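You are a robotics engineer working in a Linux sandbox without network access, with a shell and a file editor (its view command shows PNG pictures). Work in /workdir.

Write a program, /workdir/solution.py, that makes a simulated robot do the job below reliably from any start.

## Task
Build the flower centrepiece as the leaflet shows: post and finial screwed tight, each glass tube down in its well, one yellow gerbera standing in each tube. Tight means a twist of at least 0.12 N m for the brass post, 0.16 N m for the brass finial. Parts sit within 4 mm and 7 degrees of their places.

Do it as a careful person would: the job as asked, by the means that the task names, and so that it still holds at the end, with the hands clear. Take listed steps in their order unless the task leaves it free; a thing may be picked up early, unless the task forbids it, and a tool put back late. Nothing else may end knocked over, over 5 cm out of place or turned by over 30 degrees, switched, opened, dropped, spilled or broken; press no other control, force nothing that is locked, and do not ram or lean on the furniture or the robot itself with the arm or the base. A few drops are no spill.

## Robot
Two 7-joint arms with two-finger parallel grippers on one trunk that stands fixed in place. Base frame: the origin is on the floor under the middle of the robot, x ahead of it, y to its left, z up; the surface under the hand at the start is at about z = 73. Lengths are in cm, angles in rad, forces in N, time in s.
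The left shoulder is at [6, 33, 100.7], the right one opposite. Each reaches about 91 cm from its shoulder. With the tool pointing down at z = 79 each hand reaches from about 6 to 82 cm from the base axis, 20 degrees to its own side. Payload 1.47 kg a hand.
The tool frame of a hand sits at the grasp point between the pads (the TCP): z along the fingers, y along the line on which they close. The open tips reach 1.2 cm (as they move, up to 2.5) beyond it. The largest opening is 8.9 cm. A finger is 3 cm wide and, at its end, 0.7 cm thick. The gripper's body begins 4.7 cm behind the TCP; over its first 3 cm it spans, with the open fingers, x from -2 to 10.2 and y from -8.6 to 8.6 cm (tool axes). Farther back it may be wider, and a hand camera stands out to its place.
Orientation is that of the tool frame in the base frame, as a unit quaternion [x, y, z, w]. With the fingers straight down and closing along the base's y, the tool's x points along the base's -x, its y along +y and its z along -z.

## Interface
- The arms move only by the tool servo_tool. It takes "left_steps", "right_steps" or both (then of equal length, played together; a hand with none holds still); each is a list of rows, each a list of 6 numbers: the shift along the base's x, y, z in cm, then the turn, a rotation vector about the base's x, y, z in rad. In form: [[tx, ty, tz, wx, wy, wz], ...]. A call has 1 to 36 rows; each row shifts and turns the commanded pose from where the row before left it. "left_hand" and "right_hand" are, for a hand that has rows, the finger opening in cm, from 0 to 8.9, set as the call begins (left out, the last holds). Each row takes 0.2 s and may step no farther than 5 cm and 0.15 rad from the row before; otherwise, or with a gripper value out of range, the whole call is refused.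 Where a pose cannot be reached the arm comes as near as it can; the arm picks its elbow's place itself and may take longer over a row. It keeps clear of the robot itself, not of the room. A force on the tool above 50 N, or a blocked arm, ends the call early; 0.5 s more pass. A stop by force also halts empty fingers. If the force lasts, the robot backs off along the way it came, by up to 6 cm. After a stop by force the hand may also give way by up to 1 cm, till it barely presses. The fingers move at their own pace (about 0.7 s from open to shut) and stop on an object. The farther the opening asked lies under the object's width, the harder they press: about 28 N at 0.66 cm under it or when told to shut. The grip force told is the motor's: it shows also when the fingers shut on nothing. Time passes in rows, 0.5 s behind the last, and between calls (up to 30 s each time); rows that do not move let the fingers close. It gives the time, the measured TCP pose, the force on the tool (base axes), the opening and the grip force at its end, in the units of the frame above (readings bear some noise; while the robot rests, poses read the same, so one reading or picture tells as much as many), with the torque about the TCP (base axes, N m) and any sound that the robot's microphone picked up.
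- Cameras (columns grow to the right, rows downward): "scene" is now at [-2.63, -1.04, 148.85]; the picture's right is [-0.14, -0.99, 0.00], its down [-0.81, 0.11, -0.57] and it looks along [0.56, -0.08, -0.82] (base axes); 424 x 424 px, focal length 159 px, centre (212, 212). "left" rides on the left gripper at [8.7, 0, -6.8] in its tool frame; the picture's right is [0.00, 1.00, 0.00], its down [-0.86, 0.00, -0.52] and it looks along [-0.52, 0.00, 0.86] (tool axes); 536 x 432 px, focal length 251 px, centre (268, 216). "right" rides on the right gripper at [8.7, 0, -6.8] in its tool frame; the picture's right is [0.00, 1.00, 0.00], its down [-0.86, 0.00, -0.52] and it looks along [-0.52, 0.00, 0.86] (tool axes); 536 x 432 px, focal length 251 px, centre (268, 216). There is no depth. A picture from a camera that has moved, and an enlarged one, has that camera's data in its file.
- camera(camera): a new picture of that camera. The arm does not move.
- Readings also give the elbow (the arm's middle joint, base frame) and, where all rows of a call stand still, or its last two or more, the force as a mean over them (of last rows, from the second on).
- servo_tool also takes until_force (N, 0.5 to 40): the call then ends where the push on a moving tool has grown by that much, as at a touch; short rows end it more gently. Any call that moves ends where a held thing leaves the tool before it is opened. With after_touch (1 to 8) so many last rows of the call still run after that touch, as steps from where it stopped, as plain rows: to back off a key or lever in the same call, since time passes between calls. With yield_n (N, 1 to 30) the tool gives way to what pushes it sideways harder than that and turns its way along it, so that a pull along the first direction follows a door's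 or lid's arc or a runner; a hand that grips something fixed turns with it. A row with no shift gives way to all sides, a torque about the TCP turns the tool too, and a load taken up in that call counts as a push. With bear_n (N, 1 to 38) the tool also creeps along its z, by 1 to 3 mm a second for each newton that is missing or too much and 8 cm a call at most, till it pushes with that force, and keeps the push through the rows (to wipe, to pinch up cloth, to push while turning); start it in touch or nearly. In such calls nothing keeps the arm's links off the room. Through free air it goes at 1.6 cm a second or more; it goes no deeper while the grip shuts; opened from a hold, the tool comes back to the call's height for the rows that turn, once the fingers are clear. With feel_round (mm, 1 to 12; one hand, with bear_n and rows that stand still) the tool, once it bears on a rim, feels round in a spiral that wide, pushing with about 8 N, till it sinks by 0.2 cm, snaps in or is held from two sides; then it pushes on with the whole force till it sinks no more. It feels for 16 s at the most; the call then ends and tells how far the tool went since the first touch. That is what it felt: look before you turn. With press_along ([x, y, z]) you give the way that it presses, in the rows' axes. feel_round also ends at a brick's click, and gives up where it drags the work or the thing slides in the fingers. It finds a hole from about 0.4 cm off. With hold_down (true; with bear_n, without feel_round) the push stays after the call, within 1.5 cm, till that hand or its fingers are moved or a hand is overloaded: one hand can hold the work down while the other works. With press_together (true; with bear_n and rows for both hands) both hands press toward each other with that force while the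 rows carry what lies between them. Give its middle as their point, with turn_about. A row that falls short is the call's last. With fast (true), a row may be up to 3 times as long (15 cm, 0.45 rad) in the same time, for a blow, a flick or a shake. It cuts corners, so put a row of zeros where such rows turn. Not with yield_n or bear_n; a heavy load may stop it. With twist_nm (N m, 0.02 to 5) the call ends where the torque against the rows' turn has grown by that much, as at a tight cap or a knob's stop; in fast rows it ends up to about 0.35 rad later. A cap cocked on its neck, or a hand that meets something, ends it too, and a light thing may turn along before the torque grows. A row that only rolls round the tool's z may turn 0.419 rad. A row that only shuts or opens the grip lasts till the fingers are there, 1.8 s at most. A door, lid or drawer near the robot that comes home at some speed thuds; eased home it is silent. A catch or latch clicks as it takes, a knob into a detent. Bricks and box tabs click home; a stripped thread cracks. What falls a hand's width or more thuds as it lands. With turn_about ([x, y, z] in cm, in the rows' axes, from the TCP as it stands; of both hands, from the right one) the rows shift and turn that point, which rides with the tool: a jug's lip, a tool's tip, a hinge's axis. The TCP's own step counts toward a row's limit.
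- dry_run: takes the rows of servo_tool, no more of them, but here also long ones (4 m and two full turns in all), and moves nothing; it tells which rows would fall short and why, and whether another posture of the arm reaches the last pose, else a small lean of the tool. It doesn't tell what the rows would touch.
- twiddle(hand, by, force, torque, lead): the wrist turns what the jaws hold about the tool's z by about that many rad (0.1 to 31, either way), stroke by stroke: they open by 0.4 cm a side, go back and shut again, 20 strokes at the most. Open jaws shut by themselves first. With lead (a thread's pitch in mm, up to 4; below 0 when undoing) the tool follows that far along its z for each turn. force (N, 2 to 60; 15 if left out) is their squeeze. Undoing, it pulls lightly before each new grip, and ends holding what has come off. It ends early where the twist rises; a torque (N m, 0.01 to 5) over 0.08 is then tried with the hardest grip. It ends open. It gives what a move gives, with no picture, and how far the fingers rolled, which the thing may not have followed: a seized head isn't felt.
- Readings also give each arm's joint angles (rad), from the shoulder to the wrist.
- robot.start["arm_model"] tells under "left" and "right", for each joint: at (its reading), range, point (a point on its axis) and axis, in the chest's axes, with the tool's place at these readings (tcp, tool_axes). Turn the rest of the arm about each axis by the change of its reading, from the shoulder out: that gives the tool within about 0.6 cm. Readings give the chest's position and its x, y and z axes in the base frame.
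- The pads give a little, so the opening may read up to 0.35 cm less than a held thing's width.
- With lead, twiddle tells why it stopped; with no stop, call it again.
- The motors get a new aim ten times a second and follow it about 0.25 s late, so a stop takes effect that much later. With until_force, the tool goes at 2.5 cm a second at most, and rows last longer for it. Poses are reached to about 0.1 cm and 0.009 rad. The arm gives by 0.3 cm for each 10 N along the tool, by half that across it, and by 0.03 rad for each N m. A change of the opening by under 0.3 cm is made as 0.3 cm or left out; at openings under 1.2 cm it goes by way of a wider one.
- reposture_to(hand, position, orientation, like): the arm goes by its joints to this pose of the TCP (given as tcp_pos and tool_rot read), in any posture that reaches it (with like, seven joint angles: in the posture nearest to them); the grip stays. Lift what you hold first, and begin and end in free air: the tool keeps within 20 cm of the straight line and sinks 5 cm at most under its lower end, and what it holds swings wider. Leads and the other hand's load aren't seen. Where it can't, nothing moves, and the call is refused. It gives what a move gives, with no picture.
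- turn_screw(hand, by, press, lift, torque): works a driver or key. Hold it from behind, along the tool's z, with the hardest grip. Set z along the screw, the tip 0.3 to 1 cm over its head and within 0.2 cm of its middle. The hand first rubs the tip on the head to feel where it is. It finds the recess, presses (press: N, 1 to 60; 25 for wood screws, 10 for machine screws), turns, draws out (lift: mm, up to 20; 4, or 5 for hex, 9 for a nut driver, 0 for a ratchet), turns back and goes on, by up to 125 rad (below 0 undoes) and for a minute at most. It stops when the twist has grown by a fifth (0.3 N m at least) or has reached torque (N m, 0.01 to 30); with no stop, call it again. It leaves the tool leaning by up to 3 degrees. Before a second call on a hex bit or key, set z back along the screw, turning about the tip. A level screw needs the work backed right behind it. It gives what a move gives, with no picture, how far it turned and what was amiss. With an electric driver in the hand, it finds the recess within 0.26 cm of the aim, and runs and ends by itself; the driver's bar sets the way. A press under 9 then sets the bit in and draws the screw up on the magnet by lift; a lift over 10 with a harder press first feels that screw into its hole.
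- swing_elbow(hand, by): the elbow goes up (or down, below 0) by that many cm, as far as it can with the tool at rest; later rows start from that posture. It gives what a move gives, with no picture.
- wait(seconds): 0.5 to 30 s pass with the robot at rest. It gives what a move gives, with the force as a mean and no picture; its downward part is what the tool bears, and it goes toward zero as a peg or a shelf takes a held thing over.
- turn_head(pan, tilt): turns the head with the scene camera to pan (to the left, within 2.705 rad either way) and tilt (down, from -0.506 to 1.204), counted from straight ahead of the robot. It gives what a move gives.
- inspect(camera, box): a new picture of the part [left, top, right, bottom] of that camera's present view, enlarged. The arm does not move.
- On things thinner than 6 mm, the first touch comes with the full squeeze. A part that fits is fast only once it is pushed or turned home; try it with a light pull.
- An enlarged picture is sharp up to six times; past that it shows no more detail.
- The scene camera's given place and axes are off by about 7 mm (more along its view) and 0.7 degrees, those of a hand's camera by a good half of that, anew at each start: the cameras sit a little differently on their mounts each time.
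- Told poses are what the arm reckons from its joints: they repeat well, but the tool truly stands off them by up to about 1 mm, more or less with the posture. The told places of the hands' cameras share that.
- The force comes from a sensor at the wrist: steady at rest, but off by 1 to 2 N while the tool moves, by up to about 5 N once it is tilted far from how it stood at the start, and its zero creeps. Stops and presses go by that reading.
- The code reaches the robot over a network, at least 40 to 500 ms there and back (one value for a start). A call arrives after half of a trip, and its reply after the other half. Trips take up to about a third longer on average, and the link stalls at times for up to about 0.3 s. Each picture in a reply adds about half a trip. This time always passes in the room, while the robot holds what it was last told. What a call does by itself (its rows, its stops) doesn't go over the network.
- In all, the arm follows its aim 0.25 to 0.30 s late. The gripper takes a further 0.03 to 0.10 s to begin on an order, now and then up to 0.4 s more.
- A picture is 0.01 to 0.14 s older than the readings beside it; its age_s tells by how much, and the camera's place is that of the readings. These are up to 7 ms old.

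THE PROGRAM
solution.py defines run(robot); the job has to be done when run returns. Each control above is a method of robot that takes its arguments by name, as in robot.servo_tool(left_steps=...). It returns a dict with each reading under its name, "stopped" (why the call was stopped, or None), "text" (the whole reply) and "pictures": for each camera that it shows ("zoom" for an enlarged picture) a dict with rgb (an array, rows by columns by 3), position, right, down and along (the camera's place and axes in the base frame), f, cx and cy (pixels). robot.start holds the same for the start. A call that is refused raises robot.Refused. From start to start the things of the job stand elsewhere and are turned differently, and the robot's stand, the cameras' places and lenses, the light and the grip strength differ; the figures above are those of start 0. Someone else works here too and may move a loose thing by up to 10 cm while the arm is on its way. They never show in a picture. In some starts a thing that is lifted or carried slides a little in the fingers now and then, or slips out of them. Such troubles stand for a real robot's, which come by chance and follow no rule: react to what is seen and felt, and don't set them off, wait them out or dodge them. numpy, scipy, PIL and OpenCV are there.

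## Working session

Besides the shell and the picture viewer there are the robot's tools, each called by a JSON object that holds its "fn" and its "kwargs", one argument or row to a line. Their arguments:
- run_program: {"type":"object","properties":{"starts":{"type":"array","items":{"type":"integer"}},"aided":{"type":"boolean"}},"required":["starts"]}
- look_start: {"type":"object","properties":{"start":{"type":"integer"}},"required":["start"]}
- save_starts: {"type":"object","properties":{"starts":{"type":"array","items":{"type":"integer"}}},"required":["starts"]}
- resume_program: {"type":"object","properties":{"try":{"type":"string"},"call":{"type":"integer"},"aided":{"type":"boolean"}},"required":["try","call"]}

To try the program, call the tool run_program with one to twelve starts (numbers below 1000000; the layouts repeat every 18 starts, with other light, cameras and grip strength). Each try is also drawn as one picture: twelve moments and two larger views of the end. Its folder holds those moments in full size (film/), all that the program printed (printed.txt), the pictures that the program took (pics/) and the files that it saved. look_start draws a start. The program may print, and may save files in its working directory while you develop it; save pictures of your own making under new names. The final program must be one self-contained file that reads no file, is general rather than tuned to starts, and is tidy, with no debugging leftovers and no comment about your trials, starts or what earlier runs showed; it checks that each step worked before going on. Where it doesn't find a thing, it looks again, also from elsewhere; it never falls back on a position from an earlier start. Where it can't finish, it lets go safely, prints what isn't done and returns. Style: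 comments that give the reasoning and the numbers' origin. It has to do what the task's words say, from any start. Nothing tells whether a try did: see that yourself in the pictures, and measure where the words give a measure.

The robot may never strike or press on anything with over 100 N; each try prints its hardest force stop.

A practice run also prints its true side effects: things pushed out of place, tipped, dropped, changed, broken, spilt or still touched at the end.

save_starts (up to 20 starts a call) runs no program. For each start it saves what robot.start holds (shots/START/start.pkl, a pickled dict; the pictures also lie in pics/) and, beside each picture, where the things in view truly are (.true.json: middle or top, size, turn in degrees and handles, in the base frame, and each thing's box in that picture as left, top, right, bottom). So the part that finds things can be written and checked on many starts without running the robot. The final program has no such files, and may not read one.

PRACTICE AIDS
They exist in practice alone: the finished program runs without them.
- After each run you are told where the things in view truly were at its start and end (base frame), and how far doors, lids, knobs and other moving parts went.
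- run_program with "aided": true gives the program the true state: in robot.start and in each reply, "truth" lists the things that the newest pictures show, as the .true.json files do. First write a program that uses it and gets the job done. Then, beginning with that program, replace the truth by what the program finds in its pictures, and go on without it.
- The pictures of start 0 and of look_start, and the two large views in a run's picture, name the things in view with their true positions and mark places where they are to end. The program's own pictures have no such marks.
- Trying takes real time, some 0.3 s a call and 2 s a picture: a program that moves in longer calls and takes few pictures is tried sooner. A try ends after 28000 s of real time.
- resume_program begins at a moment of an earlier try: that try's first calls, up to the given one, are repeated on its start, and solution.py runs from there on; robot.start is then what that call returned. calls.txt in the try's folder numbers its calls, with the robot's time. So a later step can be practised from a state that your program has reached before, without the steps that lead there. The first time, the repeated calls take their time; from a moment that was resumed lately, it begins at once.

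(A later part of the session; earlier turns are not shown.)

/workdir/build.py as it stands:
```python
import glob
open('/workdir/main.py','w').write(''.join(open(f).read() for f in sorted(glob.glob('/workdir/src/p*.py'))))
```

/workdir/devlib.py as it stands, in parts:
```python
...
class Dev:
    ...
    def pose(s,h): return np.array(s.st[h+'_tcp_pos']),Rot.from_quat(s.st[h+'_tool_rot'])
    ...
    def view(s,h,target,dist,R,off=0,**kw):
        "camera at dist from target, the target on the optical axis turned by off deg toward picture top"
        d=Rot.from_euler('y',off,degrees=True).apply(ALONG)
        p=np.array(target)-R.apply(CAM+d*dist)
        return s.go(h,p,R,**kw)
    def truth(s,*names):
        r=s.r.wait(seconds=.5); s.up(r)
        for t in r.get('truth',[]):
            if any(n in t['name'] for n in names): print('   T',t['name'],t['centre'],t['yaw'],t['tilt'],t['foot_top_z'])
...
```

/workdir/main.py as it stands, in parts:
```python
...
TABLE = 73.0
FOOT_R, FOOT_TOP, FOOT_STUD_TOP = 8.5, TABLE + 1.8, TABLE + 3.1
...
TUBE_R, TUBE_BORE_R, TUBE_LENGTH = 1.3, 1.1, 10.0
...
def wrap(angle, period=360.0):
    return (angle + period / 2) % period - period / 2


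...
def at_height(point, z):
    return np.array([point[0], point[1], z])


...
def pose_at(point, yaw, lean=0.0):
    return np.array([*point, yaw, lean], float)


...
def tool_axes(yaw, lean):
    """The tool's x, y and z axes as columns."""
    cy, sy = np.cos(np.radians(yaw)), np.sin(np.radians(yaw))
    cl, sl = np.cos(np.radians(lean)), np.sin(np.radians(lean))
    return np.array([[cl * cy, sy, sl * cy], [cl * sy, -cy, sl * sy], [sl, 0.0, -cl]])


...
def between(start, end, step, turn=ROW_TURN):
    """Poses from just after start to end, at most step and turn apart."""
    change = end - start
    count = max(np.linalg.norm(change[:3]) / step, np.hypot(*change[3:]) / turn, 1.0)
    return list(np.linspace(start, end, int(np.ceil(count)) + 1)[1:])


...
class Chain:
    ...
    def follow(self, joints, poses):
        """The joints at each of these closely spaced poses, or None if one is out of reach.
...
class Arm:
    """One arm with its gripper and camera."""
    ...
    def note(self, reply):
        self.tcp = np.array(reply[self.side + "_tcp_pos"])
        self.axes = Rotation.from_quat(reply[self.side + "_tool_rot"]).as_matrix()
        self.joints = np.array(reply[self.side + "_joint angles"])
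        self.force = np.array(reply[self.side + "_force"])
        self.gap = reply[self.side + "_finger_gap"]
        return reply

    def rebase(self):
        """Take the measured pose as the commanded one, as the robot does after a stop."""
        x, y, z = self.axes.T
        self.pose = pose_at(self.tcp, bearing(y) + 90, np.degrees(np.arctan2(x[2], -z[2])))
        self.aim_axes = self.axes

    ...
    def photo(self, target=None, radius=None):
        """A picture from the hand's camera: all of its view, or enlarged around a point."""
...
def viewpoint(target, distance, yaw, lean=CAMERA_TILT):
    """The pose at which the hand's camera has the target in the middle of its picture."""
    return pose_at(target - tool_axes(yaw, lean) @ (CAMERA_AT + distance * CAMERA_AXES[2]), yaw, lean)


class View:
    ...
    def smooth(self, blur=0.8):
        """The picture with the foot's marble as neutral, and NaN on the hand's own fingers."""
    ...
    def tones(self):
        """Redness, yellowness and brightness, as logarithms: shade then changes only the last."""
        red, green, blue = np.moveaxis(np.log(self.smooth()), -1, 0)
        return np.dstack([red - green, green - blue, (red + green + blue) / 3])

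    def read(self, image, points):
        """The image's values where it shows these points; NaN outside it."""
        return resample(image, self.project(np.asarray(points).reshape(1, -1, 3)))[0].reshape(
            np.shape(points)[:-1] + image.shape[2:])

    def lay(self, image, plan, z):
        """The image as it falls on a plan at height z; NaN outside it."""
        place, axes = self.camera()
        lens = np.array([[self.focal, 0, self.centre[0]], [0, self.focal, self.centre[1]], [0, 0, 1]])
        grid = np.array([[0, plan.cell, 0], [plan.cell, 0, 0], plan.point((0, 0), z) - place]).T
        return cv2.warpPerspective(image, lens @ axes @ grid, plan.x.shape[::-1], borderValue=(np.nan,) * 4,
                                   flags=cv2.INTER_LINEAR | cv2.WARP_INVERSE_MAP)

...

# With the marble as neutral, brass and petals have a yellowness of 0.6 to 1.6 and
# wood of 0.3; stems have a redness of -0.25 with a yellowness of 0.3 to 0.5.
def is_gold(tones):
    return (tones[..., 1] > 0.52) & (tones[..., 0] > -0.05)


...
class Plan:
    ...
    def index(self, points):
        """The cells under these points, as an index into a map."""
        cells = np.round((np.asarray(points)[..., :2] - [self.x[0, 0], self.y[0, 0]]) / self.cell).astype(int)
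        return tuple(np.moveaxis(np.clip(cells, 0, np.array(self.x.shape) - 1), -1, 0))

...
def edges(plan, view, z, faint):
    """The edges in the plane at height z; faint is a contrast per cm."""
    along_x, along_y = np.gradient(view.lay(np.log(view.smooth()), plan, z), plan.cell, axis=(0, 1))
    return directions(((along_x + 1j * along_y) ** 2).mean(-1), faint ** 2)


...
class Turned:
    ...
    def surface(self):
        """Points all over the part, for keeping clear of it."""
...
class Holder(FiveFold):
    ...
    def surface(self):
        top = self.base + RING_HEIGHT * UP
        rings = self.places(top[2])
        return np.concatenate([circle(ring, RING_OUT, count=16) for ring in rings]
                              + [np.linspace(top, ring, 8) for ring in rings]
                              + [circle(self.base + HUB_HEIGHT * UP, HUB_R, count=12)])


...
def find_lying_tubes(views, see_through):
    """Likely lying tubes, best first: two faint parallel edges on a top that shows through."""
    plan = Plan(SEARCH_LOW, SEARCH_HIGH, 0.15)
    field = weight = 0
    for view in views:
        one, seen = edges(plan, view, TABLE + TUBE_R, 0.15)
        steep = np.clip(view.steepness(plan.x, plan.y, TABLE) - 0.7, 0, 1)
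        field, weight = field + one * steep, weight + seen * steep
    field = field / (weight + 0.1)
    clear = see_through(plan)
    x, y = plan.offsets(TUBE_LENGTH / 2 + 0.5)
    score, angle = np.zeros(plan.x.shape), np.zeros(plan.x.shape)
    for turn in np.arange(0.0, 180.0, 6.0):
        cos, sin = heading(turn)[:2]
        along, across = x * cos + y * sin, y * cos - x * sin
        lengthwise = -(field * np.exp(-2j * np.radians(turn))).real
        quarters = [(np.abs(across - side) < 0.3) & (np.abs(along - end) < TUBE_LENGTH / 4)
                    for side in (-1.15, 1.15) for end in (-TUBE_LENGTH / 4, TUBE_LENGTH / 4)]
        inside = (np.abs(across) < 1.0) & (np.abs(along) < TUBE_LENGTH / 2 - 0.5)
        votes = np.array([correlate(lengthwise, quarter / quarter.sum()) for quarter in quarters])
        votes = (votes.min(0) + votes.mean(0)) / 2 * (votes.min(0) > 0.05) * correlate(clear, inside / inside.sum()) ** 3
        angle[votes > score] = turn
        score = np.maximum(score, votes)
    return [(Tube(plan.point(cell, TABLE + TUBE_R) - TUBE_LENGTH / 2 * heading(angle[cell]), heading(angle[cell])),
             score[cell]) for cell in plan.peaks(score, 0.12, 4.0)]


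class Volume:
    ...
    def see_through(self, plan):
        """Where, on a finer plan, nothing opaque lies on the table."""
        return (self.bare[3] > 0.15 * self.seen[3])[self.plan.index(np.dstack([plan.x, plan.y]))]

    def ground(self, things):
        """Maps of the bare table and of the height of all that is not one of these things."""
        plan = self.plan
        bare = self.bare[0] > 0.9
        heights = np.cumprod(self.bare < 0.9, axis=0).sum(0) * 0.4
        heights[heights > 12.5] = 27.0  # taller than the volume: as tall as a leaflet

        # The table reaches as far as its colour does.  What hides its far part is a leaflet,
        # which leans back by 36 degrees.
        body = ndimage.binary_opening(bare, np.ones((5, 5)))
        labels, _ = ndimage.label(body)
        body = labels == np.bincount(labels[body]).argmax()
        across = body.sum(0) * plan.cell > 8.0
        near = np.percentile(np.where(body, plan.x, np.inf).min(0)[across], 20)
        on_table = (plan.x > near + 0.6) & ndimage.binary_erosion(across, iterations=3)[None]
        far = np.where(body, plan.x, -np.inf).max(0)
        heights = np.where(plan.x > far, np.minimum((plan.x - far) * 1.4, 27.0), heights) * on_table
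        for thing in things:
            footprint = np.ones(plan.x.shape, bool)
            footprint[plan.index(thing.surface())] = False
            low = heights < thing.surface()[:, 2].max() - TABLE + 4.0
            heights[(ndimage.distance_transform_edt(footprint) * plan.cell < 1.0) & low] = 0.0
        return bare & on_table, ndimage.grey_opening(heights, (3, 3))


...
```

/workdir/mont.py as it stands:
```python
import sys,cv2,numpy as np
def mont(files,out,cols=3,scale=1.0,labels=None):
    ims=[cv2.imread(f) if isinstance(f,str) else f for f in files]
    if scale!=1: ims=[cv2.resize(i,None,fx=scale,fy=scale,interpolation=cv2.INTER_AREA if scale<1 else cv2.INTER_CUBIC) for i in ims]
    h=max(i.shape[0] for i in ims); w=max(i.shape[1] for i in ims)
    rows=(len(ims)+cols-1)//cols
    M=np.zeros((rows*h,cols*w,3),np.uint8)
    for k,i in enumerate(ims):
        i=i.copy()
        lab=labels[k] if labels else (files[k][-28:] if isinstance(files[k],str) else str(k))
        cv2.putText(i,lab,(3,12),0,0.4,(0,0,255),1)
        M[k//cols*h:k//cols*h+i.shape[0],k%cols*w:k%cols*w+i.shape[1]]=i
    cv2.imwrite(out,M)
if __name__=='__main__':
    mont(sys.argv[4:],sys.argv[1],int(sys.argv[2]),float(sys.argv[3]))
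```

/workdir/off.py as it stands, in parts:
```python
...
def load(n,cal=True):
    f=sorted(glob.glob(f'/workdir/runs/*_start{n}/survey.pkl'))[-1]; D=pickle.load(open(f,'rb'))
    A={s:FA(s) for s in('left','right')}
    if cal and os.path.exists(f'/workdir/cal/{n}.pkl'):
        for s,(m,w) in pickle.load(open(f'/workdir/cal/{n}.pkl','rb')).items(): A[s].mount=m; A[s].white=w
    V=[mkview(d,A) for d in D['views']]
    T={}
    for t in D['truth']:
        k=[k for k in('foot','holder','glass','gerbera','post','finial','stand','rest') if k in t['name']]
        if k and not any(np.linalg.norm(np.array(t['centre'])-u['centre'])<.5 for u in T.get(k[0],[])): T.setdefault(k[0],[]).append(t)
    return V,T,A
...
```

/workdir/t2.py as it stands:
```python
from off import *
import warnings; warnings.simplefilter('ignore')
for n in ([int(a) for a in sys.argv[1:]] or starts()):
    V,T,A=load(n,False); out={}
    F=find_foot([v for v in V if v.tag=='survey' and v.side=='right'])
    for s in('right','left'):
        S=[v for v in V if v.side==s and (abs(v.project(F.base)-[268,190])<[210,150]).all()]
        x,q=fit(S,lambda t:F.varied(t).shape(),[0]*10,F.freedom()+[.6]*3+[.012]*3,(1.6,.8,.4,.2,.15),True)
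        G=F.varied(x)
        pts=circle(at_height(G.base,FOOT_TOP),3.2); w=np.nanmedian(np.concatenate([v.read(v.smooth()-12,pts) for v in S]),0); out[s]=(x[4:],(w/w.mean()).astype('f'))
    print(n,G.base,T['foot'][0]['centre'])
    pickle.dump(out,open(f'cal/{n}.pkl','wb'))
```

View /workdir/view/a.png

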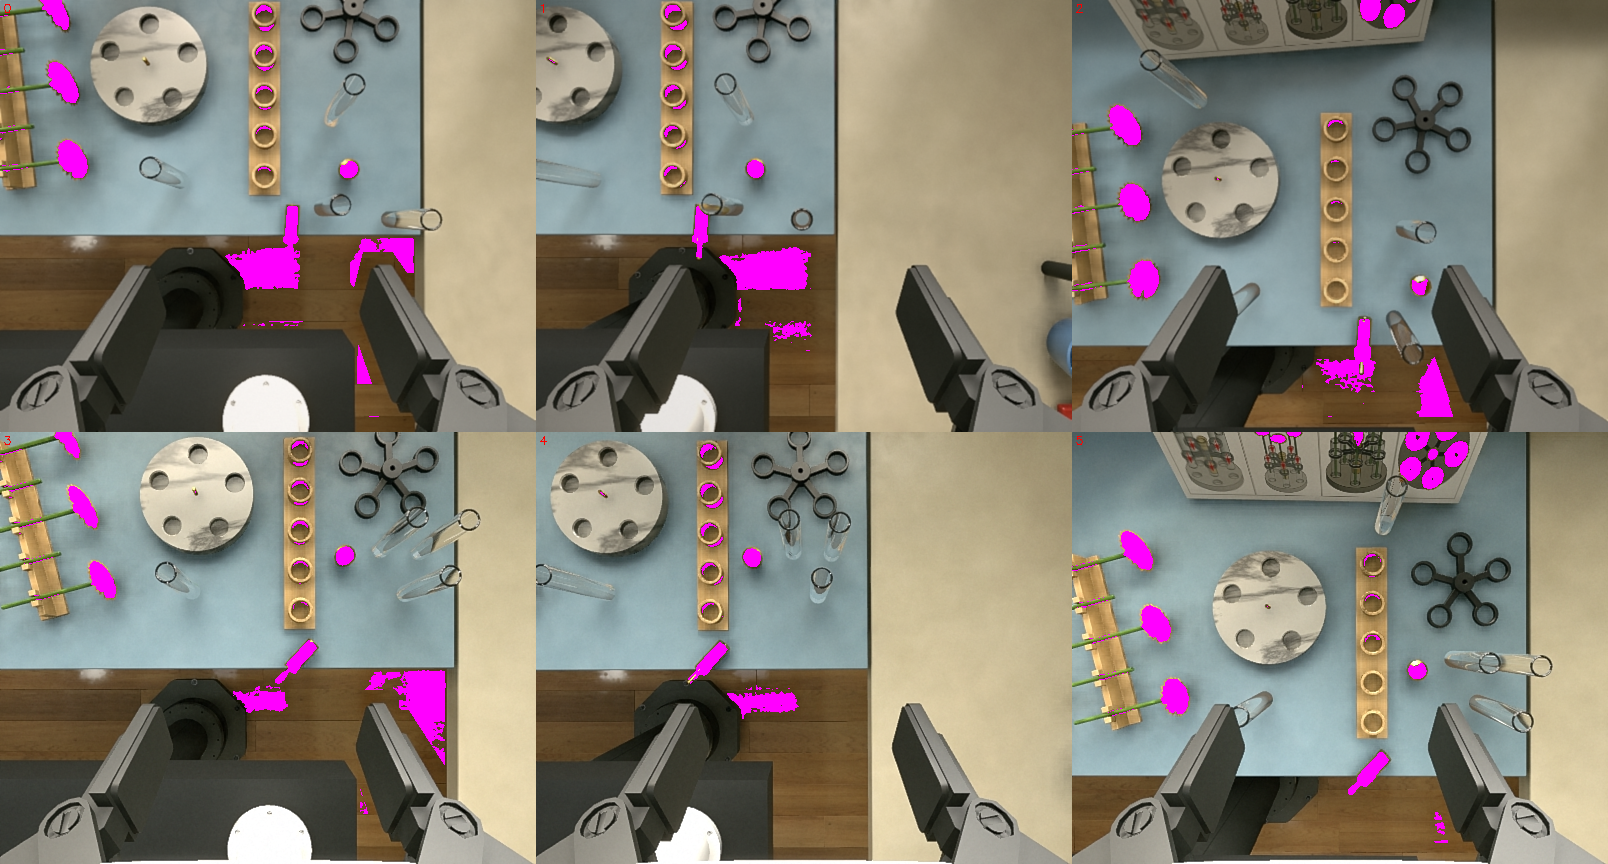

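```bash
cd /workdir && python3 - <<'EOF'
s=open('src/p2_view.py').read()
s=s.replace('''# With the marble as neutral, brass and petals have a yellowness of 0.6 to 1.6 and
# wood of 0.3; stems have a redness of -0.25 with a yellowness of 0.3 to 0.5.''','''# Redness and yellowness with the marble as neutral: brass (0.2, 1.0), petals (0.3, 1.5),
# wood (0.2, 0.3) to (0.35, 0.55), stems (-0.25, 0.4).''')
s=s.replace("(tones[..., 1] > 0.52) & (tones[..., 0] > -0.05)","(tones[..., 1] - tones[..., 0] > 0.45) & (tones[..., 0] > -0.03)")
s=s.replace('''    along_x, along_y = np.gradient(view.lay(np.log(view.smooth()), plan, z), plan.cell, axis=(0, 1))
''','''    flat = view.lay(np.log(view.smooth()), plan, z)
    flat -= cv2.GaussianBlur(flat, (0, 0), 0.35 / plan.cell)  # takes out the soft slopes of shadows
    along_x, along_y = np.gradient(flat, plan.cell, axis=(0, 1))
''')
open('src/p2_view.py','w').write(s)
s=open('src/p5_find.py').read()
s=s.replace('''            footprint[plan.index(thing.surface())] = False
            low = heights < thing.surface()[:, 2].max() - TABLE + 4.0
            heights[(ndimage.distance_transform_edt(footprint) * plan.cell < 1.0) & low] = 0.0
''','''            points = thing.surface()
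            footprint[plan.index(points[points[:, 2] < TABLE + 2.2])] = False
            heights[ndimage.distance_transform_edt(footprint) * plan.cell < 1.0] = 0.0
''').replace("(self.bare[3] > 0.15 * self.seen[3])","(self.bare[0] > 0.15 * self.seen[0])").replace("TABLE + TUBE_R, 0.15)","TABLE + TUBE_R, 0.1)")
open('src/p5_find.py','w').write(s)
EOF
python3 t5.py 19 20 24 26
cat > solution.py <<'EOF'
import sys,pickle; sys.path.insert(0,'/workdir')
from main import *
def run(robot):
    A={s:Arm(robot,s) for s in('left','right')}; out=[]; truth={}
    def tr(r):
        for t in r.get('truth',[]): truth[(t['name'],tuple(t['centre']))]=t
    tr(robot.start)
    def shot(a,tag,target=None,radius=None):
        v=a.photo(target,radius); tr(robot.wait(seconds=.5))
        out.append(dict(tag=tag,side=a.side,gap=v.gap,rgb=v.rgb,told_place=v.told_place,told_axes=v.told_axes,focal=v.focal,centre=v.centre))
    def go(a,p,**k):
        if a.chain.follow(a.joints,between(a.pose,p,4)) is None: print('skip',a.side,p.round(0)); return False
        a.go(p,**k); return True
    for s,a in A.items():
        a.go(pose_at(at_height(a.pose,110),*a.pose[3:]))
        y=33 if s=='left' else -33
        r=a.note(robot.reposture_to(hand=s,position=[40,y*1.2,108],orientation=list(Rotation.from_matrix(tool_axes(0,0)).as_quat()),like=[0,-.5,0,1.9,0,1.2,0])); a.rebase()
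    F=[np.array(t['centre']) for t in truth.values() if 'foot' in t['name']][0]; F[2]=FOOT_TOP
    for s,ys in(('right',(-52,-33,-14)),('left',(43,24,5))):
        a=A[s]
        for i,y in enumerate(ys):
            for x in (36,53,70)[::1 if i%2==0 else -1]:
                if go(a,viewpoint(np.array([x,y,TABLE]),39,0)): shot(a,'survey')
        for d,yaw,lean in((40,0,31),(26,0,31),(27,80,0),(27,-80,0),(27,0,0)) if s=='right' else ((42,-50,55),(28,-50,55),(30,-20,40)):
            if go(a,viewpoint(F,d,yaw,lean)): shot(a,'calib',F,10)
        a.go(pose_at(at_height(a.pose,105),0,10))
        if s=='right':
          for t in [t for t in truth.values() if 'glass' in t['name'] and t['tilt']>45][:1]:
            c=np.array(t['centre']); ax=t['yaw']+90
            for d,yaw,lean in((30,0,31),(32,wrap(ax,180),65),(32,wrap(ax,180),0),(30,wrap(ax+90,180),10)):
                if go(a,viewpoint(c,d,yaw,lean)): shot(a,'lying',c,6)
        a.go(pose_at(at_height(a.pose,105),0,10)); a.go(pose_at([35,45 if s=='left' else -50,108],0,0))
    pickle.dump(dict(views=out,truth=list(truth.values())),open('survey.pkl','wb'))
EOF
```

```text
19 H (0.02, 0.3) FL [0.2, 0.1, 0.2, 0.2, 0.2] B {'post': 0.1, 'finial': 0.1} t 2.3 8.6 12.0
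    T [(0.45, 0.0), (0.45, 0.1), (0.45, 0.1), (0.44, 0.0), (0.21, 16.0)] L [(0.37, 0.4), (0.2, 22.6), (0.2, 6.5)]
20 H (0.15, -0.0) FL [0.1, 0.2, 0.2, 0.2, 0.1] B {'post': 0.1, 'finial': 0.1} t 2.2 8.6 12.0
    T [(0.4, 0.2), (0.37, 0.1), (0.36, 0.0), (0.34, 0.1), (0.3, 0.1)] L [(0.3, 15.2), (0.23, 11.7), (0.22, 9.9)]
24 H (0.04, -0.3) FL [0.1, 0.1, 0.1, 0.2, 0.1] B {'finial': 0.1, 'post': 0.1} t 2.2 8.6 12.0
    T [(0.45, 0.1), (0.43, 0.0), (0.41, 0.1), (0.38, 0.0), (0.36, 0.1), (0.21, 9.8)] L [(0.44, 13.8), (0.27, 17.9), (0.22, 16.4)]
26 H (0.06, 0.2) FL [0.2, 0.1, 0.2, 0.2, 0.2] B {'post': 0.1, 'finial': 0.0} t 2.3 8.2 11.5
    T [(0.43, 0.1), (0.43, 0.1), (0.37, 0.1), (0.36, 0.2), (0.33, 0.1)] L [(0.26, 16.7), (0.25, 5.0), (0.22, 18.3)]
```

{"fn": "run_program", "kwargs": {
  "starts": [28,29,30,31,32,33,34,35,37],
  "aided": true
}}

```text
start 28: the program ran to its end; ended at 195 s after 126 calls; force stops 0; side effects: none; picture: runs/011_start28/film.png
truly, at the start (base frame, cm): marble foot middle [47.5, -19.1, 74.5], turned -8.0 degrees; five-ring tube holder middle [56.1, -56.9, 73.8], turned -76.0 degrees; glass flower tube middle [60.8, -25.2, 78.0], turned 72.0 degrees; glass flower tube middle [45.5, -39.0, 78.0], turned -131.0 degrees; glass flower tube middle [64.9, -19.4, 78.0], turned 166.0 degrees; glass flower tube middle [32.4, -53.2, 78.0], turned 170.0 degrees; glass flower tube middle [36.1, -24.8, 74.3], turned 179.0 degrees; yellow silk gerbera middle [43.7, 3.9, 75.9], turned -63.0 degrees; yellow silk gerbera middle [47.8, 10.8, 75.9], turned 117.0 degrees; yellow silk gerbera middle [54.4, 6.1, 75.9], turned -63.0 degrees; yellow silk gerbera middle [58.6, 13.0, 75.9], turned 117.0 degrees; yellow silk gerbera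 middle [65.2, 8.3, 75.9], turned -63.0 degrees; brass post middle [37.9, -43.8, 74.1], turned 106.0 degrees; brass finial middle [32.4, -46.3, 74.4], turned -172.0 degrees; wooden flower rest middle [53.8, 9.0, 74.6], turned -78.0 degrees; wooden tube stand middle [49.0, -32.8, 73.8], turned -90.0 degrees
truly, at the end (base frame, cm): marble foot middle [47.5, -19.1, 74.5], turned -8.0 degrees; five-ring tube holder middle [56.1, -56.9, 73.8], turned -76.0 degrees; glass flower tube middle [60.8, -25.2, 78.0], turned 72.0 degrees; glass flower tube middle [45.5, -39.0, 78.0], turned -131.0 degrees; glass flower tube middle [64.9, -19.4, 78.0], turned 166.0 degrees; glass flower tube middle [32.4, -53.2, 78.0], turned 170.0 degrees; glass flower tube middle [36.1, -24.8, 74.3], turned 179.0 degrees; yellow silk gerbera middle [43.7, 3.9, 75.9], turned -63.0 degrees; yellow silk gerbera middle [47.8, 10.8, 75.9], turned 117.0 degrees; yellow silk gerbera middle [54.4, 6.1, 75.9], turned -63.0 degrees; yellow silk gerbera middle [58.6, 13.0, 75.9], turned 117.0 degrees; yellow silk gerbera middle [65.2, 8.3, 75.9], turned -63.0 degrees; brass post middle [37.9, -43.8, 74.1], turned 106.0 degrees; brass finial middle [32.4, -46.3, 74.4], turned -172.0 degrees; brake button middle [36.5, 51.0, 74.2], turned -90.0 degrees; spinner crank middle [37.5, 41.9, 74.4], turned -90.0 degrees
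skip right [ 32. -25.  94.   0.  31.]

start 29: the program ran to its end; ended at 160 s after 106 calls; force stops 0; side effects: none; picture: runs/011_start29/film.png
truly, at the start (base frame, cm): marble foot middle [58.5, -13.7, 74.5], turned 2.0 degrees; five-ring tube holder middle [76.5, -49.7, 73.8], turned -120.0 degrees; glass flower tube middle [76.4, -6.1, 78.0], turned 24.0 degrees; glass flower tube middle [63.7, -34.4, 78.0], turned -64.0 degrees; glass flower tube middle [44.0, -7.9, 78.0], turned -145.0 degrees; glass flower tube middle [58.1, -34.9, 78.0], turned 120.0 degrees; glass flower tube middle [70.6, -17.2, 78.0], turned 20.0 degrees; yellow silk gerbera middle [49.1, 10.8, 75.9], turned -80.0 degrees; yellow silk gerbera middle [55.2, 16.2, 75.9], turned 100.0 degrees; yellow silk gerbera middle [60.1, 9.8, 75.9], turned -80.0 degrees; yellow silk gerbera middle [66.1, 15.1, 75.9], turned 100.0 degrees; yellow silk gerbera middle [71.0, 8.7, 75.9], turned -80.0 degrees; brass post middle [46.1, -36.5, 74.1], turned -68.0 degrees; brass finial middle [42.8, -45.4, 74.4], turned -36.0 degrees; wooden flower rest middle [60.4, 12.7, 74.6], turned -96.0 degrees; wooden tube stand middle [59.0, -27.8, 73.8], turned -90.0 degrees
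truly, at the end (base frame, cm): marble foot middle [58.5, -13.7, 74.5], turned 2.0 degrees; five-ring tube holder middle [76.5, -49.7, 73.8], turned -120.0 degrees; glass flower tube middle [76.4, -6.1, 78.0], turned 24.0 degrees; glass flower tube middle [63.7, -34.4, 78.0], turned -64.0 degrees; glass flower tube middle [44.0, -7.9, 78.0], turned -145.0 degrees; glass flower tube middle [58.1, -34.9, 78.0], turned 120.0 degrees; glass flower tube middle [70.6, -17.2, 78.0], turned 20.0 degrees; yellow silk gerbera middle [49.1, 10.8, 75.9], turned -80.0 degrees; yellow silk gerbera middle [55.2, 16.2, 75.9], turned 100.0 degrees; yellow silk gerbera middle [60.1, 9.8, 75.9], turned -80.0 degrees; yellow silk gerbera middle [66.1, 15.1, 75.9], turned 100.0 degrees; yellow silk gerbera middle [71.0, 8.7, 75.9], turned -80.0 degrees; brass post middle [46.1, -36.5, 74.1], turned -68.0 degrees; brass finial middle [42.8, -45.4, 74.4], turned -36.0 degrees; crank knob middle [47.5, 37.0, 74.7], turned -90.0 degrees; spinner crank middle [47.5, 46.9, 74.4], turned -90.0 degrees
skip left [ 48.  -1. 102. -50.  55.]
skip left [ 52.  -5.  89. -50.  55.]

start 30: the program ran to its end; ended at 146 s after 106 calls; force stops 0; side effects: none; picture: runs/011_start30/film.png
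truly, at the start (base frame, cm): marble foot middle [61.6, -17.4, 74.5], turned -94.0 degrees; five-ring tube holder middle [66.9, -48.9, 73.8], turned -118.0 degrees; glass flower tube middle [40.9, -11.0, 78.0], turned -55.0 degrees; glass flower tube middle [48.4, -19.2, 78.0], turned -168.0 degrees; glass flower tube middle [41.7, -21.2, 78.0], turned -75.0 degrees; glass flower tube middle [45.5, -48.7, 78.0], turned -44.0 degrees; glass flower tube middle [40.6, -15.9, 78.0], turned -60.0 degrees; yellow silk gerbera middle [42.2, 1.3, 75.9], turned -63.0 degrees; yellow silk gerbera middle [46.4, 8.3, 75.9], turned 117.0 degrees; yellow silk gerbera middle [53.0, 3.6, 75.9], turned -63.0 degrees; yellow silk gerbera middle [57.2, 10.5, 75.9], turned 117.0 degrees; yellow silk gerbera middle [63.8, 5.8, 75.9], turned -63.0 degrees; brass post middle [44.4, -41.0, 74.1], turned -159.0 degrees; brass finial middle [33.2, -33.4, 74.4], turned -36.0 degrees; wooden tube stand middle [54.0, -32.8, 73.8], turned -90.0 degrees; wooden flower rest middle [52.4, 6.5, 74.6], turned -78.0 degrees
truly, at the end (base frame, cm): marble foot middle [61.6, -17.4, 74.5], turned -94.0 degrees; five-ring tube holder middle [66.9, -48.9, 73.8], turned -118.0 degrees; glass flower tube middle [40.9, -11.0, 78.0], turned -55.0 degrees; glass flower tube middle [48.4, -19.2, 78.0], turned -168.0 degrees; glass flower tube middle [41.7, -21.2, 78.0], turned -75.0 degrees; glass flower tube middle [45.5, -48.7, 78.0], turned -44.0 degrees; glass flower tube middle [40.6, -15.9, 78.0], turned -60.0 degrees; yellow silk gerbera middle [42.2, 1.3, 75.9], turned -63.0 degrees; yellow silk gerbera middle [46.4, 8.3, 75.9], turned 117.0 degrees; yellow silk gerbera middle [53.0, 3.6,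 75.9], turned -63.0 degrees; yellow silk gerbera middle [57.2, 10.5, 75.9], turned 117.0 degrees; yellow silk gerbera middle [63.8, 5.8, 75.9], turned -63.0 degrees; brass post middle [44.4, -41.0, 74.1], turned -159.0 degrees; brass finial middle [33.2, -33.4, 74.4], turned -36.0 degrees; brake button middle [41.5, 51.0, 74.2], turned -90.0 degrees; spinner crank middle [42.5, 41.9, 74.4], turned -90.0 degrees
skip left [ 51.  -5. 102. -50.  55.]
skip left [ 55.  -9.  89. -50.  55.]

start 31: the program ran to its end; ended at 171 s after 110 calls; force stops 0; side effects: none; picture: runs/011_start31/film.png
truly, at the start (base frame, cm): marble foot middle [45.5, -19.5, 74.5], turned 3.0 degrees; five-ring tube holder middle [51.5, -45.7, 73.8], turned -1.0 degrees; glass flower tube middle [32.1, -16.8, 78.0], turned 76.0 degrees; glass flower tube middle [29.3, -7.3, 78.0], turned 18.0 degrees; glass flower tube middle [29.3, -38.7, 78.0], turned 167.0 degrees; glass flower tube middle [38.4, -39.0, 78.0], turned -143.0 degrees; glass flower tube middle [63.5, -22.8, 78.0], turned 104.0 degrees; yellow silk gerbera middle [36.8, 6.7, 75.9], turned -70.0 degrees; yellow silk gerbera middle [41.8, 13.0, 75.9], turned 110.0 degrees; yellow silk gerbera middle [47.8, 7.5, 75.9], turned -70.0 degrees; yellow silk gerbera middle [52.8, 13.8, 75.9], turned 110.0 degrees; yellow silk gerbera middle [58.7, 8.3, 75.9], turned -70.0 degrees; brass post middle [38.4, -44.7, 74.1], turned 2.0 degrees; brass finial middle [29.3, -45.1, 74.4], turned -38.0 degrees; wooden flower rest middle [47.5, 10.5, 74.6], turned -86.0 degrees; wooden tube stand middle [44.0, -32.8, 73.8], turned -90.0 degrees
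truly, at the end (base frame, cm): marble foot middle [45.5, -19.5, 74.5], turned 3.0 degrees; five-ring tube holder middle [51.5, -45.7, 73.8], turned -1.0 degrees; glass flower tube middle [32.1, -16.8, 78.0], turned 76.0 degrees; glass flower tube middle [29.3, -7.3, 78.0], turned 18.0 degrees; glass flower tube middle [29.3, -38.7, 78.0], turned 167.0 degrees; glass flower tube middle [38.4, -39.0, 78.0], turned -143.0 degrees; glass flower tube middle [63.5, -22.8, 78.0], turned 104.0 degrees; yellow silk gerbera middle [36.8, 6.7, 75.9], turned -70.0 degrees; yellow silk gerbera middle [41.8, 13.0, 75.9], turned 110.0 degrees; yellow silk gerbera middle [47.8, 7.5, 75.9], turned -70.0 degrees; yellow silk gerbera middle [52.8, 13.8, 75.9], turned 110.0 degrees; yellow silk gerbera middle [58.7, 8.3, 75.9], turned -70.0 degrees; brass post middle [38.4, -44.7, 74.1], turned 2.0 degrees; brass finial middle [29.3, -45.1, 74.4], turned -38.0 degrees; brake button middle [31.5, 51.0, 74.2], turned -90.0 degrees; spinner crank middle [32.5, 41.9, 74.4], turned -90.0 degrees
skip left [ 39. -11.  89. -50.  55.]

start 32: the program ran to its end; ended at 139 s after 110 calls; force stops 0; side effects: none; picture: runs/011_start32/film.png
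truly, at the start (base frame, cm): marble foot middle [51.2, -7.3, 74.5], turned 11.0 degrees; five-ring tube holder middle [65.4, -46.5, 73.8], turned -177.0 degrees; glass flower tube middle [49.4, -39.4, 78.0], turned 89.0 degrees; glass flower tube middle [58.7, -31.9, 78.0], turned -163.0 degrees; glass flower tube middle [41.6, -41.9, 78.0], turned 22.0 degrees; glass flower tube middle [70.1, -13.7, 78.0], turned 180.0 degrees; glass flower tube middle [72.5, -8.4, 78.0], turned -9.0 degrees; yellow silk gerbera middle [45.4, 13.6, 75.9], turned -63.0 degrees; yellow silk gerbera middle [49.6, 20.5, 75.9], turned 117.0 degrees; yellow silk gerbera middle [56.2, 15.8, 75.9], turned -63.0 degrees; yellow silk gerbera middle [60.4, 22.7, 75.9], turned 117.0 degrees; yellow silk gerbera middle [67.0, 18.0, 75.9], turned -63.0 degrees; brass post middle [36.4, -32.0, 74.1], turned 162.0 degrees; brass finial middle [44.2, -32.9, 74.4], turned -163.0 degrees; wooden tube stand middle [54.0, -22.8, 73.8], turned -90.0 degrees; wooden flower rest middle [55.6, 18.7, 74.6], turned -79.0 degrees
truly, at the end (base frame, cm): marble foot middle [51.2, -7.3, 74.5], turned 11.0 degrees; five-ring tube holder middle [65.4, -46.5, 73.8], turned -177.0 degrees; glass flower tube middle [49.4, -39.4, 78.0], turned 89.0 degrees; glass flower tube middle [58.7, -31.9, 78.0], turned -163.0 degrees; glass flower tube middle [41.6, -41.9, 78.0], turned 22.0 degrees; glass flower tube middle [70.1, -13.7, 78.0], turned 180.0 degrees; glass flower tube middle [72.5, -8.4, 78.0], turned -9.0 degrees; yellow silk gerbera middle [45.4, 13.6, 75.9], turned -63.0 degrees; yellow silk gerbera middle [49.6, 20.5, 75.9], turned 117.0 degrees; yellow silk gerbera middle [56.2, 15.8, 75.9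], turned -63.0 degrees; yellow silk gerbera middle [60.4, 22.7, 75.9], turned 117.0 degrees; yellow silk gerbera middle [67.0, 18.0, 75.9], turned -63.0 degrees; brass post middle [36.4, -32.0, 74.1], turned 162.0 degrees; brass finial middle [44.2, -32.9, 74.4], turned -163.0 degrees; crank knob middle [42.5, 42.0, 74.7], turned -90.0 degrees; spinner crank middle [42.5, 51.9, 74.4], turned -90.0 degrees
skip left [ 45.  -5.  94. -20.  40.]

start 33: the program ran to its end; ended at 146 s after 110 calls; force stops 0; side effects: none; picture: runs/011_start33/film.png
truly, at the start (base frame, cm): marble foot middle [43.1, -21.2, 74.5], turned 1.0 degrees; five-ring tube holder middle [52.9, -60.4, 73.8], turned 175.0 degrees; glass flower tube middle [59.0, -23.1, 78.0], turned -60.0 degrees; glass flower tube middle [32.2, -54.1, 78.0], turned -66.0 degrees; glass flower tube middle [67.2, -30.0, 78.0], turned -135.0 degrees; glass flower tube middle [61.7, -10.6, 78.0], turned 92.0 degrees; glass flower tube middle [68.6, -42.3, 78.0], turned 114.0 degrees; yellow silk gerbera middle [36.7, -1.0, 75.9], turned -57.0 degrees; yellow silk gerbera middle [40.2, 6.3, 75.9], turned 123.0 degrees; yellow silk gerbera middle [47.2, 2.2, 75.9], turned -57.0 degrees; yellow silk gerbera middle [50.7, 9.6, 75.9], turned 123.0 degrees; yellow silk gerbera middle [57.7, 5.5, 75.9], turned -57.0 degrees; brass post middle [56.8, -44.5, 74.1], turned 180.0 degrees; brass finial middle [40.0, -59.2, 74.4], turned -82.0 degrees; wooden flower rest middle [46.3, 5.1, 74.6], turned -73.0 degrees; wooden tube stand middle [49.0, -37.8, 73.8], turned -90.0 degrees
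truly, at the end (base frame, cm): marble foot middle [43.1, -21.2, 74.5], turned 1.0 degrees; five-ring tube holder middle [52.9, -60.4, 73.8], turned 175.0 degrees; glass flower tube middle [59.0, -23.1, 78.0], turned -60.0 degrees; glass flower tube middle [32.2, -54.1, 78.0], turned -66.0 degrees; glass flower tube middle [67.2, -30.0, 78.0], turned -135.0 degrees; glass flower tube middle [61.7, -10.6, 78.0], turned 92.0 degrees; glass flower tube middle [68.6, -42.3, 78.0], turned 114.0 degrees; yellow silk gerbera middle [36.7, -1.0, 75.9], turned -57.0 degrees; yellow silk gerbera middle [40.2, 6.3, 75.9], turned 123.0 degrees; yellow silk gerbera middle [47.2, 2.2, 75.9], turned -57.0 degrees; yellow silk gerbera middle [50.7, 9.6, 75.9], turned 123.0 degrees; yellow silk gerbera middle [57.7, 5.5, 75.9], turned -57.0 degrees; brass post middle [56.8, -44.5, 74.1], turned 180.0 degrees; brass finial middle [40.0, -59.2, 74.4], turned -82.0 degrees; brake button middle [36.5, 46.0, 74.2], turned -90.0 degrees; spinner crank middle [37.5, 36.9, 74.4], turned -90.0 degrees
skip left [ 36. -13.  89. -50.  55.]

start 34: the program ran to its end; ended at 156 s after 106 calls; force stops 0; side effects: none; picture: runs/011_start34/film.png
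truly, at the start (base frame, cm): marble foot middle [52.0, -13.7, 74.5], turned -9.0 degrees; five-ring tube holder middle [59.6, -41.4, 73.8], turned -7.0 degrees; glass flower tube middle [34.5, -3.0, 78.0], turned 128.0 degrees; glass flower tube middle [67.2, -7.1, 78.0], turned -9.0 degrees; glass flower tube middle [36.6, -41.9, 78.0], turned -24.0 degrees; glass flower tube middle [66.5, -17.5, 78.0], turned 24.0 degrees; glass flower tube middle [66.0, -26.9, 78.0], turned 38.0 degrees; yellow silk gerbera middle [43.2, 10.1, 75.9], turned -74.0 degrees; yellow silk gerbera middle [48.7, 16.1, 75.9], turned 106.0 degrees; yellow silk gerbera middle [54.2, 10.1, 75.9], turned -74.0 degrees; yellow silk gerbera middle [59.7, 16.1, 75.9], turned 106.0 degrees; yellow silk gerbera middle [65.2, 10.1, 75.9], turned -74.0 degrees; brass post middle [43.7, -46.8, 74.1], turned -37.0 degrees; brass finial middle [33.8, -13.5, 74.4], turned 47.0 degrees; wooden tube stand middle [49.0, -27.8, 73.8], turned -90.0 degrees; wooden flower rest middle [54.2, 13.1, 74.6], turned -90.0 degrees
truly, at the end (base frame, cm): marble foot middle [52.0, -13.7, 74.5], turned -9.0 degrees; five-ring tube holder middle [59.6, -41.4, 73.8], turned -7.0 degrees; glass flower tube middle [34.5, -3.0, 78.0], turned 128.0 degrees; glass flower tube middle [67.2, -7.1, 78.0], turned -9.0 degrees; glass flower tube middle [36.6, -41.9, 78.0], turned -24.0 degrees; glass flower tube middle [66.5, -17.5, 78.0], turned 24.0 degrees; glass flower tube middle [66.0, -26.9, 78.0], turned 38.0 degrees; yellow silk gerbera middle [43.2, 10.1, 75.9], turned -74.0 degrees; yellow silk gerbera middle [48.7, 16.1, 75.9], turned 106.0 degrees; yellow silk gerbera middle [54.2, 10.1, 75.9], turned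 -74.0 degrees; yellow silk gerbera middle [59.7, 16.1, 75.9], turned 106.0 degrees; yellow silk gerbera middle [65.2, 10.1, 75.9], turned -74.0 degrees; brass post middle [43.7, -46.8, 74.1], turned -37.0 degrees; brass finial middle [33.8, -13.5, 74.4], turned 47.0 degrees; crank knob middle [37.5, 37.0, 74.7], turned -90.0 degrees; spinner crank middle [37.5, 46.9, 74.4], turned -90.0 degrees
skip left [ 45.  -5.  89. -50.  55.]
skip left [ 46. -11.  94. -20.  40.]

start 35: the program ran to its end; ended at 127 s after 106 calls; force stops 0; side effects: none; picture: runs/011_start35/film.png
truly, at the start (base frame, cm): marble foot middle [60.1, -14.0, 74.5], turned 10.0 degrees; five-ring tube holder middle [60.0, -44.4, 73.8], turned 133.0 degrees; glass flower tube middle [45.6, -14.8, 78.0], turned 134.0 degrees; glass flower tube middle [44.1, -7.7, 78.0], turned 134.0 degrees; glass flower tube middle [42.8, -38.1, 78.0], turned 67.0 degrees; glass flower tube middle [74.0, -5.6, 78.0], turned 86.0 degrees; glass flower tube middle [74.2, -37.7, 78.0], turned 137.0 degrees; yellow silk gerbera middle [43.9, 9.9, 75.9], turned -72.0 degrees; yellow silk gerbera middle [49.1, 16.1, 75.9], turned 108.0 degrees; yellow silk gerbera middle [54.9, 10.4, 75.9], turned -72.0 degrees; yellow silk gerbera middle [60.1, 16.6, 75.9], turned 108.0 degrees; yellow silk gerbera middle [65.9, 11.0, 75.9], turned -72.0 degrees; brass post middle [41.1, -20.2, 74.1], turned -170.0 degrees; brass finial middle [40.4, -30.2, 74.4], turned 134.0 degrees; wooden flower rest middle [54.7, 13.4, 74.6], turned -87.0 degrees; wooden tube stand middle [59.0, -27.8, 73.8], turned -90.0 degrees
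truly, at the end (base frame, cm): marble foot middle [60.1, -14.0, 74.5], turned 10.0 degrees; five-ring tube holder middle [60.0, -44.4, 73.8], turned 133.0 degrees; glass flower tube middle [45.6, -14.8, 78.0], turned 134.0 degrees; glass flower tube middle [44.1, -7.7, 78.0], turned 134.0 degrees; glass flower tube middle [42.8, -38.1, 78.0], turned 67.0 degrees; glass flower tube middle [74.0, -5.6, 78.0], turned 86.0 degrees; glass flower tube middle [74.2, -37.7, 78.0], turned 137.0 degrees; yellow silk gerbera middle [43.9, 9.9, 75.9], turned -72.0 degrees; yellow silk gerbera middle [49.1, 16.1, 75.9], turned 108.0 degrees; yellow silk gerbera middle [54.9, 10.4, 75.9], turned -72.0 degrees; yellow silk gerbera middle [60.1, 16.6, 75.9], turned 108.0 degrees; yellow silk gerbera middle [65.9, 11.0, 75.9], turned -72.0 degrees; brass post middle [41.1, -20.2, 74.1], turned -170.0 degrees; brass finial middle [40.4, -30.2, 74.4], turned 134.0 degrees; crank knob middle [47.5, 37.0, 74.7], turned -90.0 degrees; spinner crank middle [47.5, 46.9, 74.4], turned -90.0 degrees
skip left [ 50.  -1. 102. -50.  55.]
skip left [ 53.  -6.  89. -50.  55.]

start 37: the program ran to its end; ended at 145 s after 118 calls; force stops 0; side effects: none; picture: runs/011_start37/film.png
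truly, at the start (base frame, cm): marble foot middle [46.1, -7.5, 74.5], turned -19.0 degrees; five-ring tube holder middle [57.1, -43.8, 73.8], turned -171.0 degrees; glass flower tube middle [68.0, -23.3, 74.3], turned -80.0 degrees; glass flower tube middle [32.8, 7.7, 78.0], turned -150.0 degrees; glass flower tube middle [59.7, -9.1, 78.0], turned 179.0 degrees; glass flower tube middle [35.2, -34.2, 78.0], turned -126.0 degrees; glass flower tube middle [68.4, -10.6, 78.0], turned -103.0 degrees; yellow silk gerbera middle [45.5, 14.0, 75.9], turned -69.0 degrees; yellow silk gerbera middle [50.4, 20.4, 75.9], turned 111.0 degrees; yellow silk gerbera middle [56.5, 15.1, 75.9], turned -69.0 degrees; yellow silk gerbera middle [61.4, 21.5, 75.9], turned 111.0 degrees; yellow silk gerbera middle [67.4, 16.1, 75.9], turned -69.0 degrees; brass post middle [34.7, -39.0, 74.1], turned 175.0 degrees; brass finial middle [44.9, -34.4, 74.4], turned 103.0 degrees; wooden tube stand middle [48.2, -24.1, 73.8], turned -86.0 degrees; wooden flower rest middle [56.2, 18.0, 74.6], turned -84.0 degrees
truly, at the end (base frame, cm): marble foot middle [46.1, -7.5, 74.5], turned -19.0 degrees; five-ring tube holder middle [57.1, -43.8, 73.8], turned -171.0 degrees; glass flower tube middle [68.0, -23.3, 74.3], turned -80.0 degrees; glass flower tube middle [32.8, 7.7, 78.0], turned -150.0 degrees; glass flower tube middle [59.7, -9.1, 78.0], turned 179.0 degrees; glass flower tube middle [35.2, -34.2, 78.0], turned -126.0 degrees; glass flower tube middle [68.4, -10.6, 78.0], turned -103.0 degrees; yellow silk gerbera middle [45.5, 14.0, 75.9], turned -69.0 degrees; yellow silk gerbera middle [50.4, 20.4, 75.9], turned 111.0 degrees; yellow silk gerbera middle [56.5, 15.1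, 75.9], turned -69.0 degrees; yellow silk gerbera middle [61.4, 21.5, 75.9], turned 111.0 degrees; yellow silk gerbera middle [67.4, 16.1, 75.9], turned -69.0 degrees; brass post middle [34.7, -39.0, 74.1], turned 175.0 degrees; brass finial middle [44.9, -34.4, 74.4], turned 103.0 degrees; crank knob middle [37.5, 42.0, 74.7], turned -90.0 degrees; spinner crank middle [37.5, 51.9, 74.4], turned -90.0 degrees
skip right [ 53. -26.  90.  10.  65.]
skip right [ 76. -22.  95.  10.   0.]
skip left [ 40.  -5.  94. -20.  40.]
```

```bash
cd /workdir && python3 t2.py 28 29 30 31 32 33 34 35 37 >/dev/null; python3 t5.py 28 29 30 31 32 33 34 35 37; cp view/a.png view/h.png; python3 - <<'EOF'
from off import *
ims=[]
for n in (28,37):
    V,T,A=load(n); ims+=[v.rgb[:,:,::-1].copy() for v in V if v.tag=='lying']
mont(ims,'view/a.png',3)
EOF
```

```text
28 H (0.02, -0.3) FL [0.3, 0.1, 0.3, 0.3, 0.2] B {'finial': 0.1, 'post': 0.1} t 2.5 8.8 12.0
    T [(0.47, 0.0), (0.44, 0.0), (0.43, 0.0), (0.41, 0.1)] L [(0.5, 0.1), (0.36, 10.7), (0.28, 12.8)]
29 H (0.12, -0.1) FL [0.2, 0.4, 0.4, 0.2, 0.2] B {'finial': 0.1, 'post': 0.1} t 2.4 8.7 12.0
    T [(0.47, 0.1), (0.44, 0.1), (0.43, 0.1), (0.39, 0.2), (0.32, 0.1), (0.24, 20.5), (0.2, 23.7)] L [(0.33, 11.8), (0.24, 21.6), (0.24, 18.1)]
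30 H (0.03, -0.1) FL [0.2, 0.2, 0.2, 0.1, 0.2] B {'finial': 0.0, 'post': 0.1} t 2.4 8.9 12.1
    T [(0.49, 0.0), (0.49, 0.1), (0.48, 0.0), (0.45, 0.0), (0.41, 0.0)] L [(0.34, 24.6), (0.26, 23.9), (0.25, 20.5)]
31 H (0.21, 0.3) FL [0.2, 0.1, 0.2, 0.1, 0.2] B {'finial': 0.2, 'post': 0.2} t 2.3 8.9 12.0
    T [(0.49, 0.1), (0.44, 0.1), (0.41, 0.1), (0.31, 0.2), (0.28, 0.1), (0.24, 7.7), (0.22, 8.0)] L [(0.44, 12.6), (0.28, 62.3), (0.25, 61.9)]
32 H (0.08, -0.2) FL [0.0, 0.2, 0.0, 0.3, 0.1] B {'post': 0.0, 'finial': 0.1} t 2.3 8.8 12.0
    T [(0.5, 0.1), (0.48, 0.0), (0.48, 0.1), (0.43, 0.0), (0.41, 0.1), (0.26, 17.8)] L [(0.21, 21.2), (0.18, 12.3), (0.18, 9.6)]
33 H (0.04, 0.4) FL [0.2, 0.2, 0.2, 0.2, 0.2] B {'finial': 0.0, 'post': 0.1} t 2.7 9.6 12.7
    T [(0.47, 0.1), (0.45, 0.1), (0.44, 0.1), (0.4, 0.1), (0.39, 0.0), (0.2, 12.8)] L [(0.41, 11.1), (0.23, 20.1), (0.22, 59.2)]
34 H (0.04, 0.0) FL [0.9, 0.9, 0.2, 0.4] B {'finial': 0.1, 'post': 0.1} t 2.2 8.6 11.5
    T [(0.47, 0.1), (0.42, 0.1), (0.36, 0.1), (0.29, 0.2), (0.28, 0.1)] L [(0.33, 15.3), (0.28, 24.5), (0.26, 13.1)]
35 H (0.09, -0.2) FL [0.3, 0.4, 0.2, 0.3, 0.3] B {'finial': 0.1, 'post': 0.0} t 2.1 8.1 11.2
    T [(0.45, 0.1), (0.45, 0.1), (0.44, 0.1), (0.41, 0.1), (0.41, 0.1)] L [(0.44, 17.8), (0.25, 17.5), (0.25, 21.6)]
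37 H (0.11, 0.4) FL [0.2, 0.2, 0.2, 0.2, 0.1] B {'post': 0.1, 'finial': 0.1} t 2.4 8.6 11.6
    T [(0.47, 0.1), (0.45, 0.1), (0.44, 0.0), (0.44, 0.1), (0.21, 15.9)] L [(0.43, 0.3), (0.22, 13.4), (0.21, 6.5)]
```

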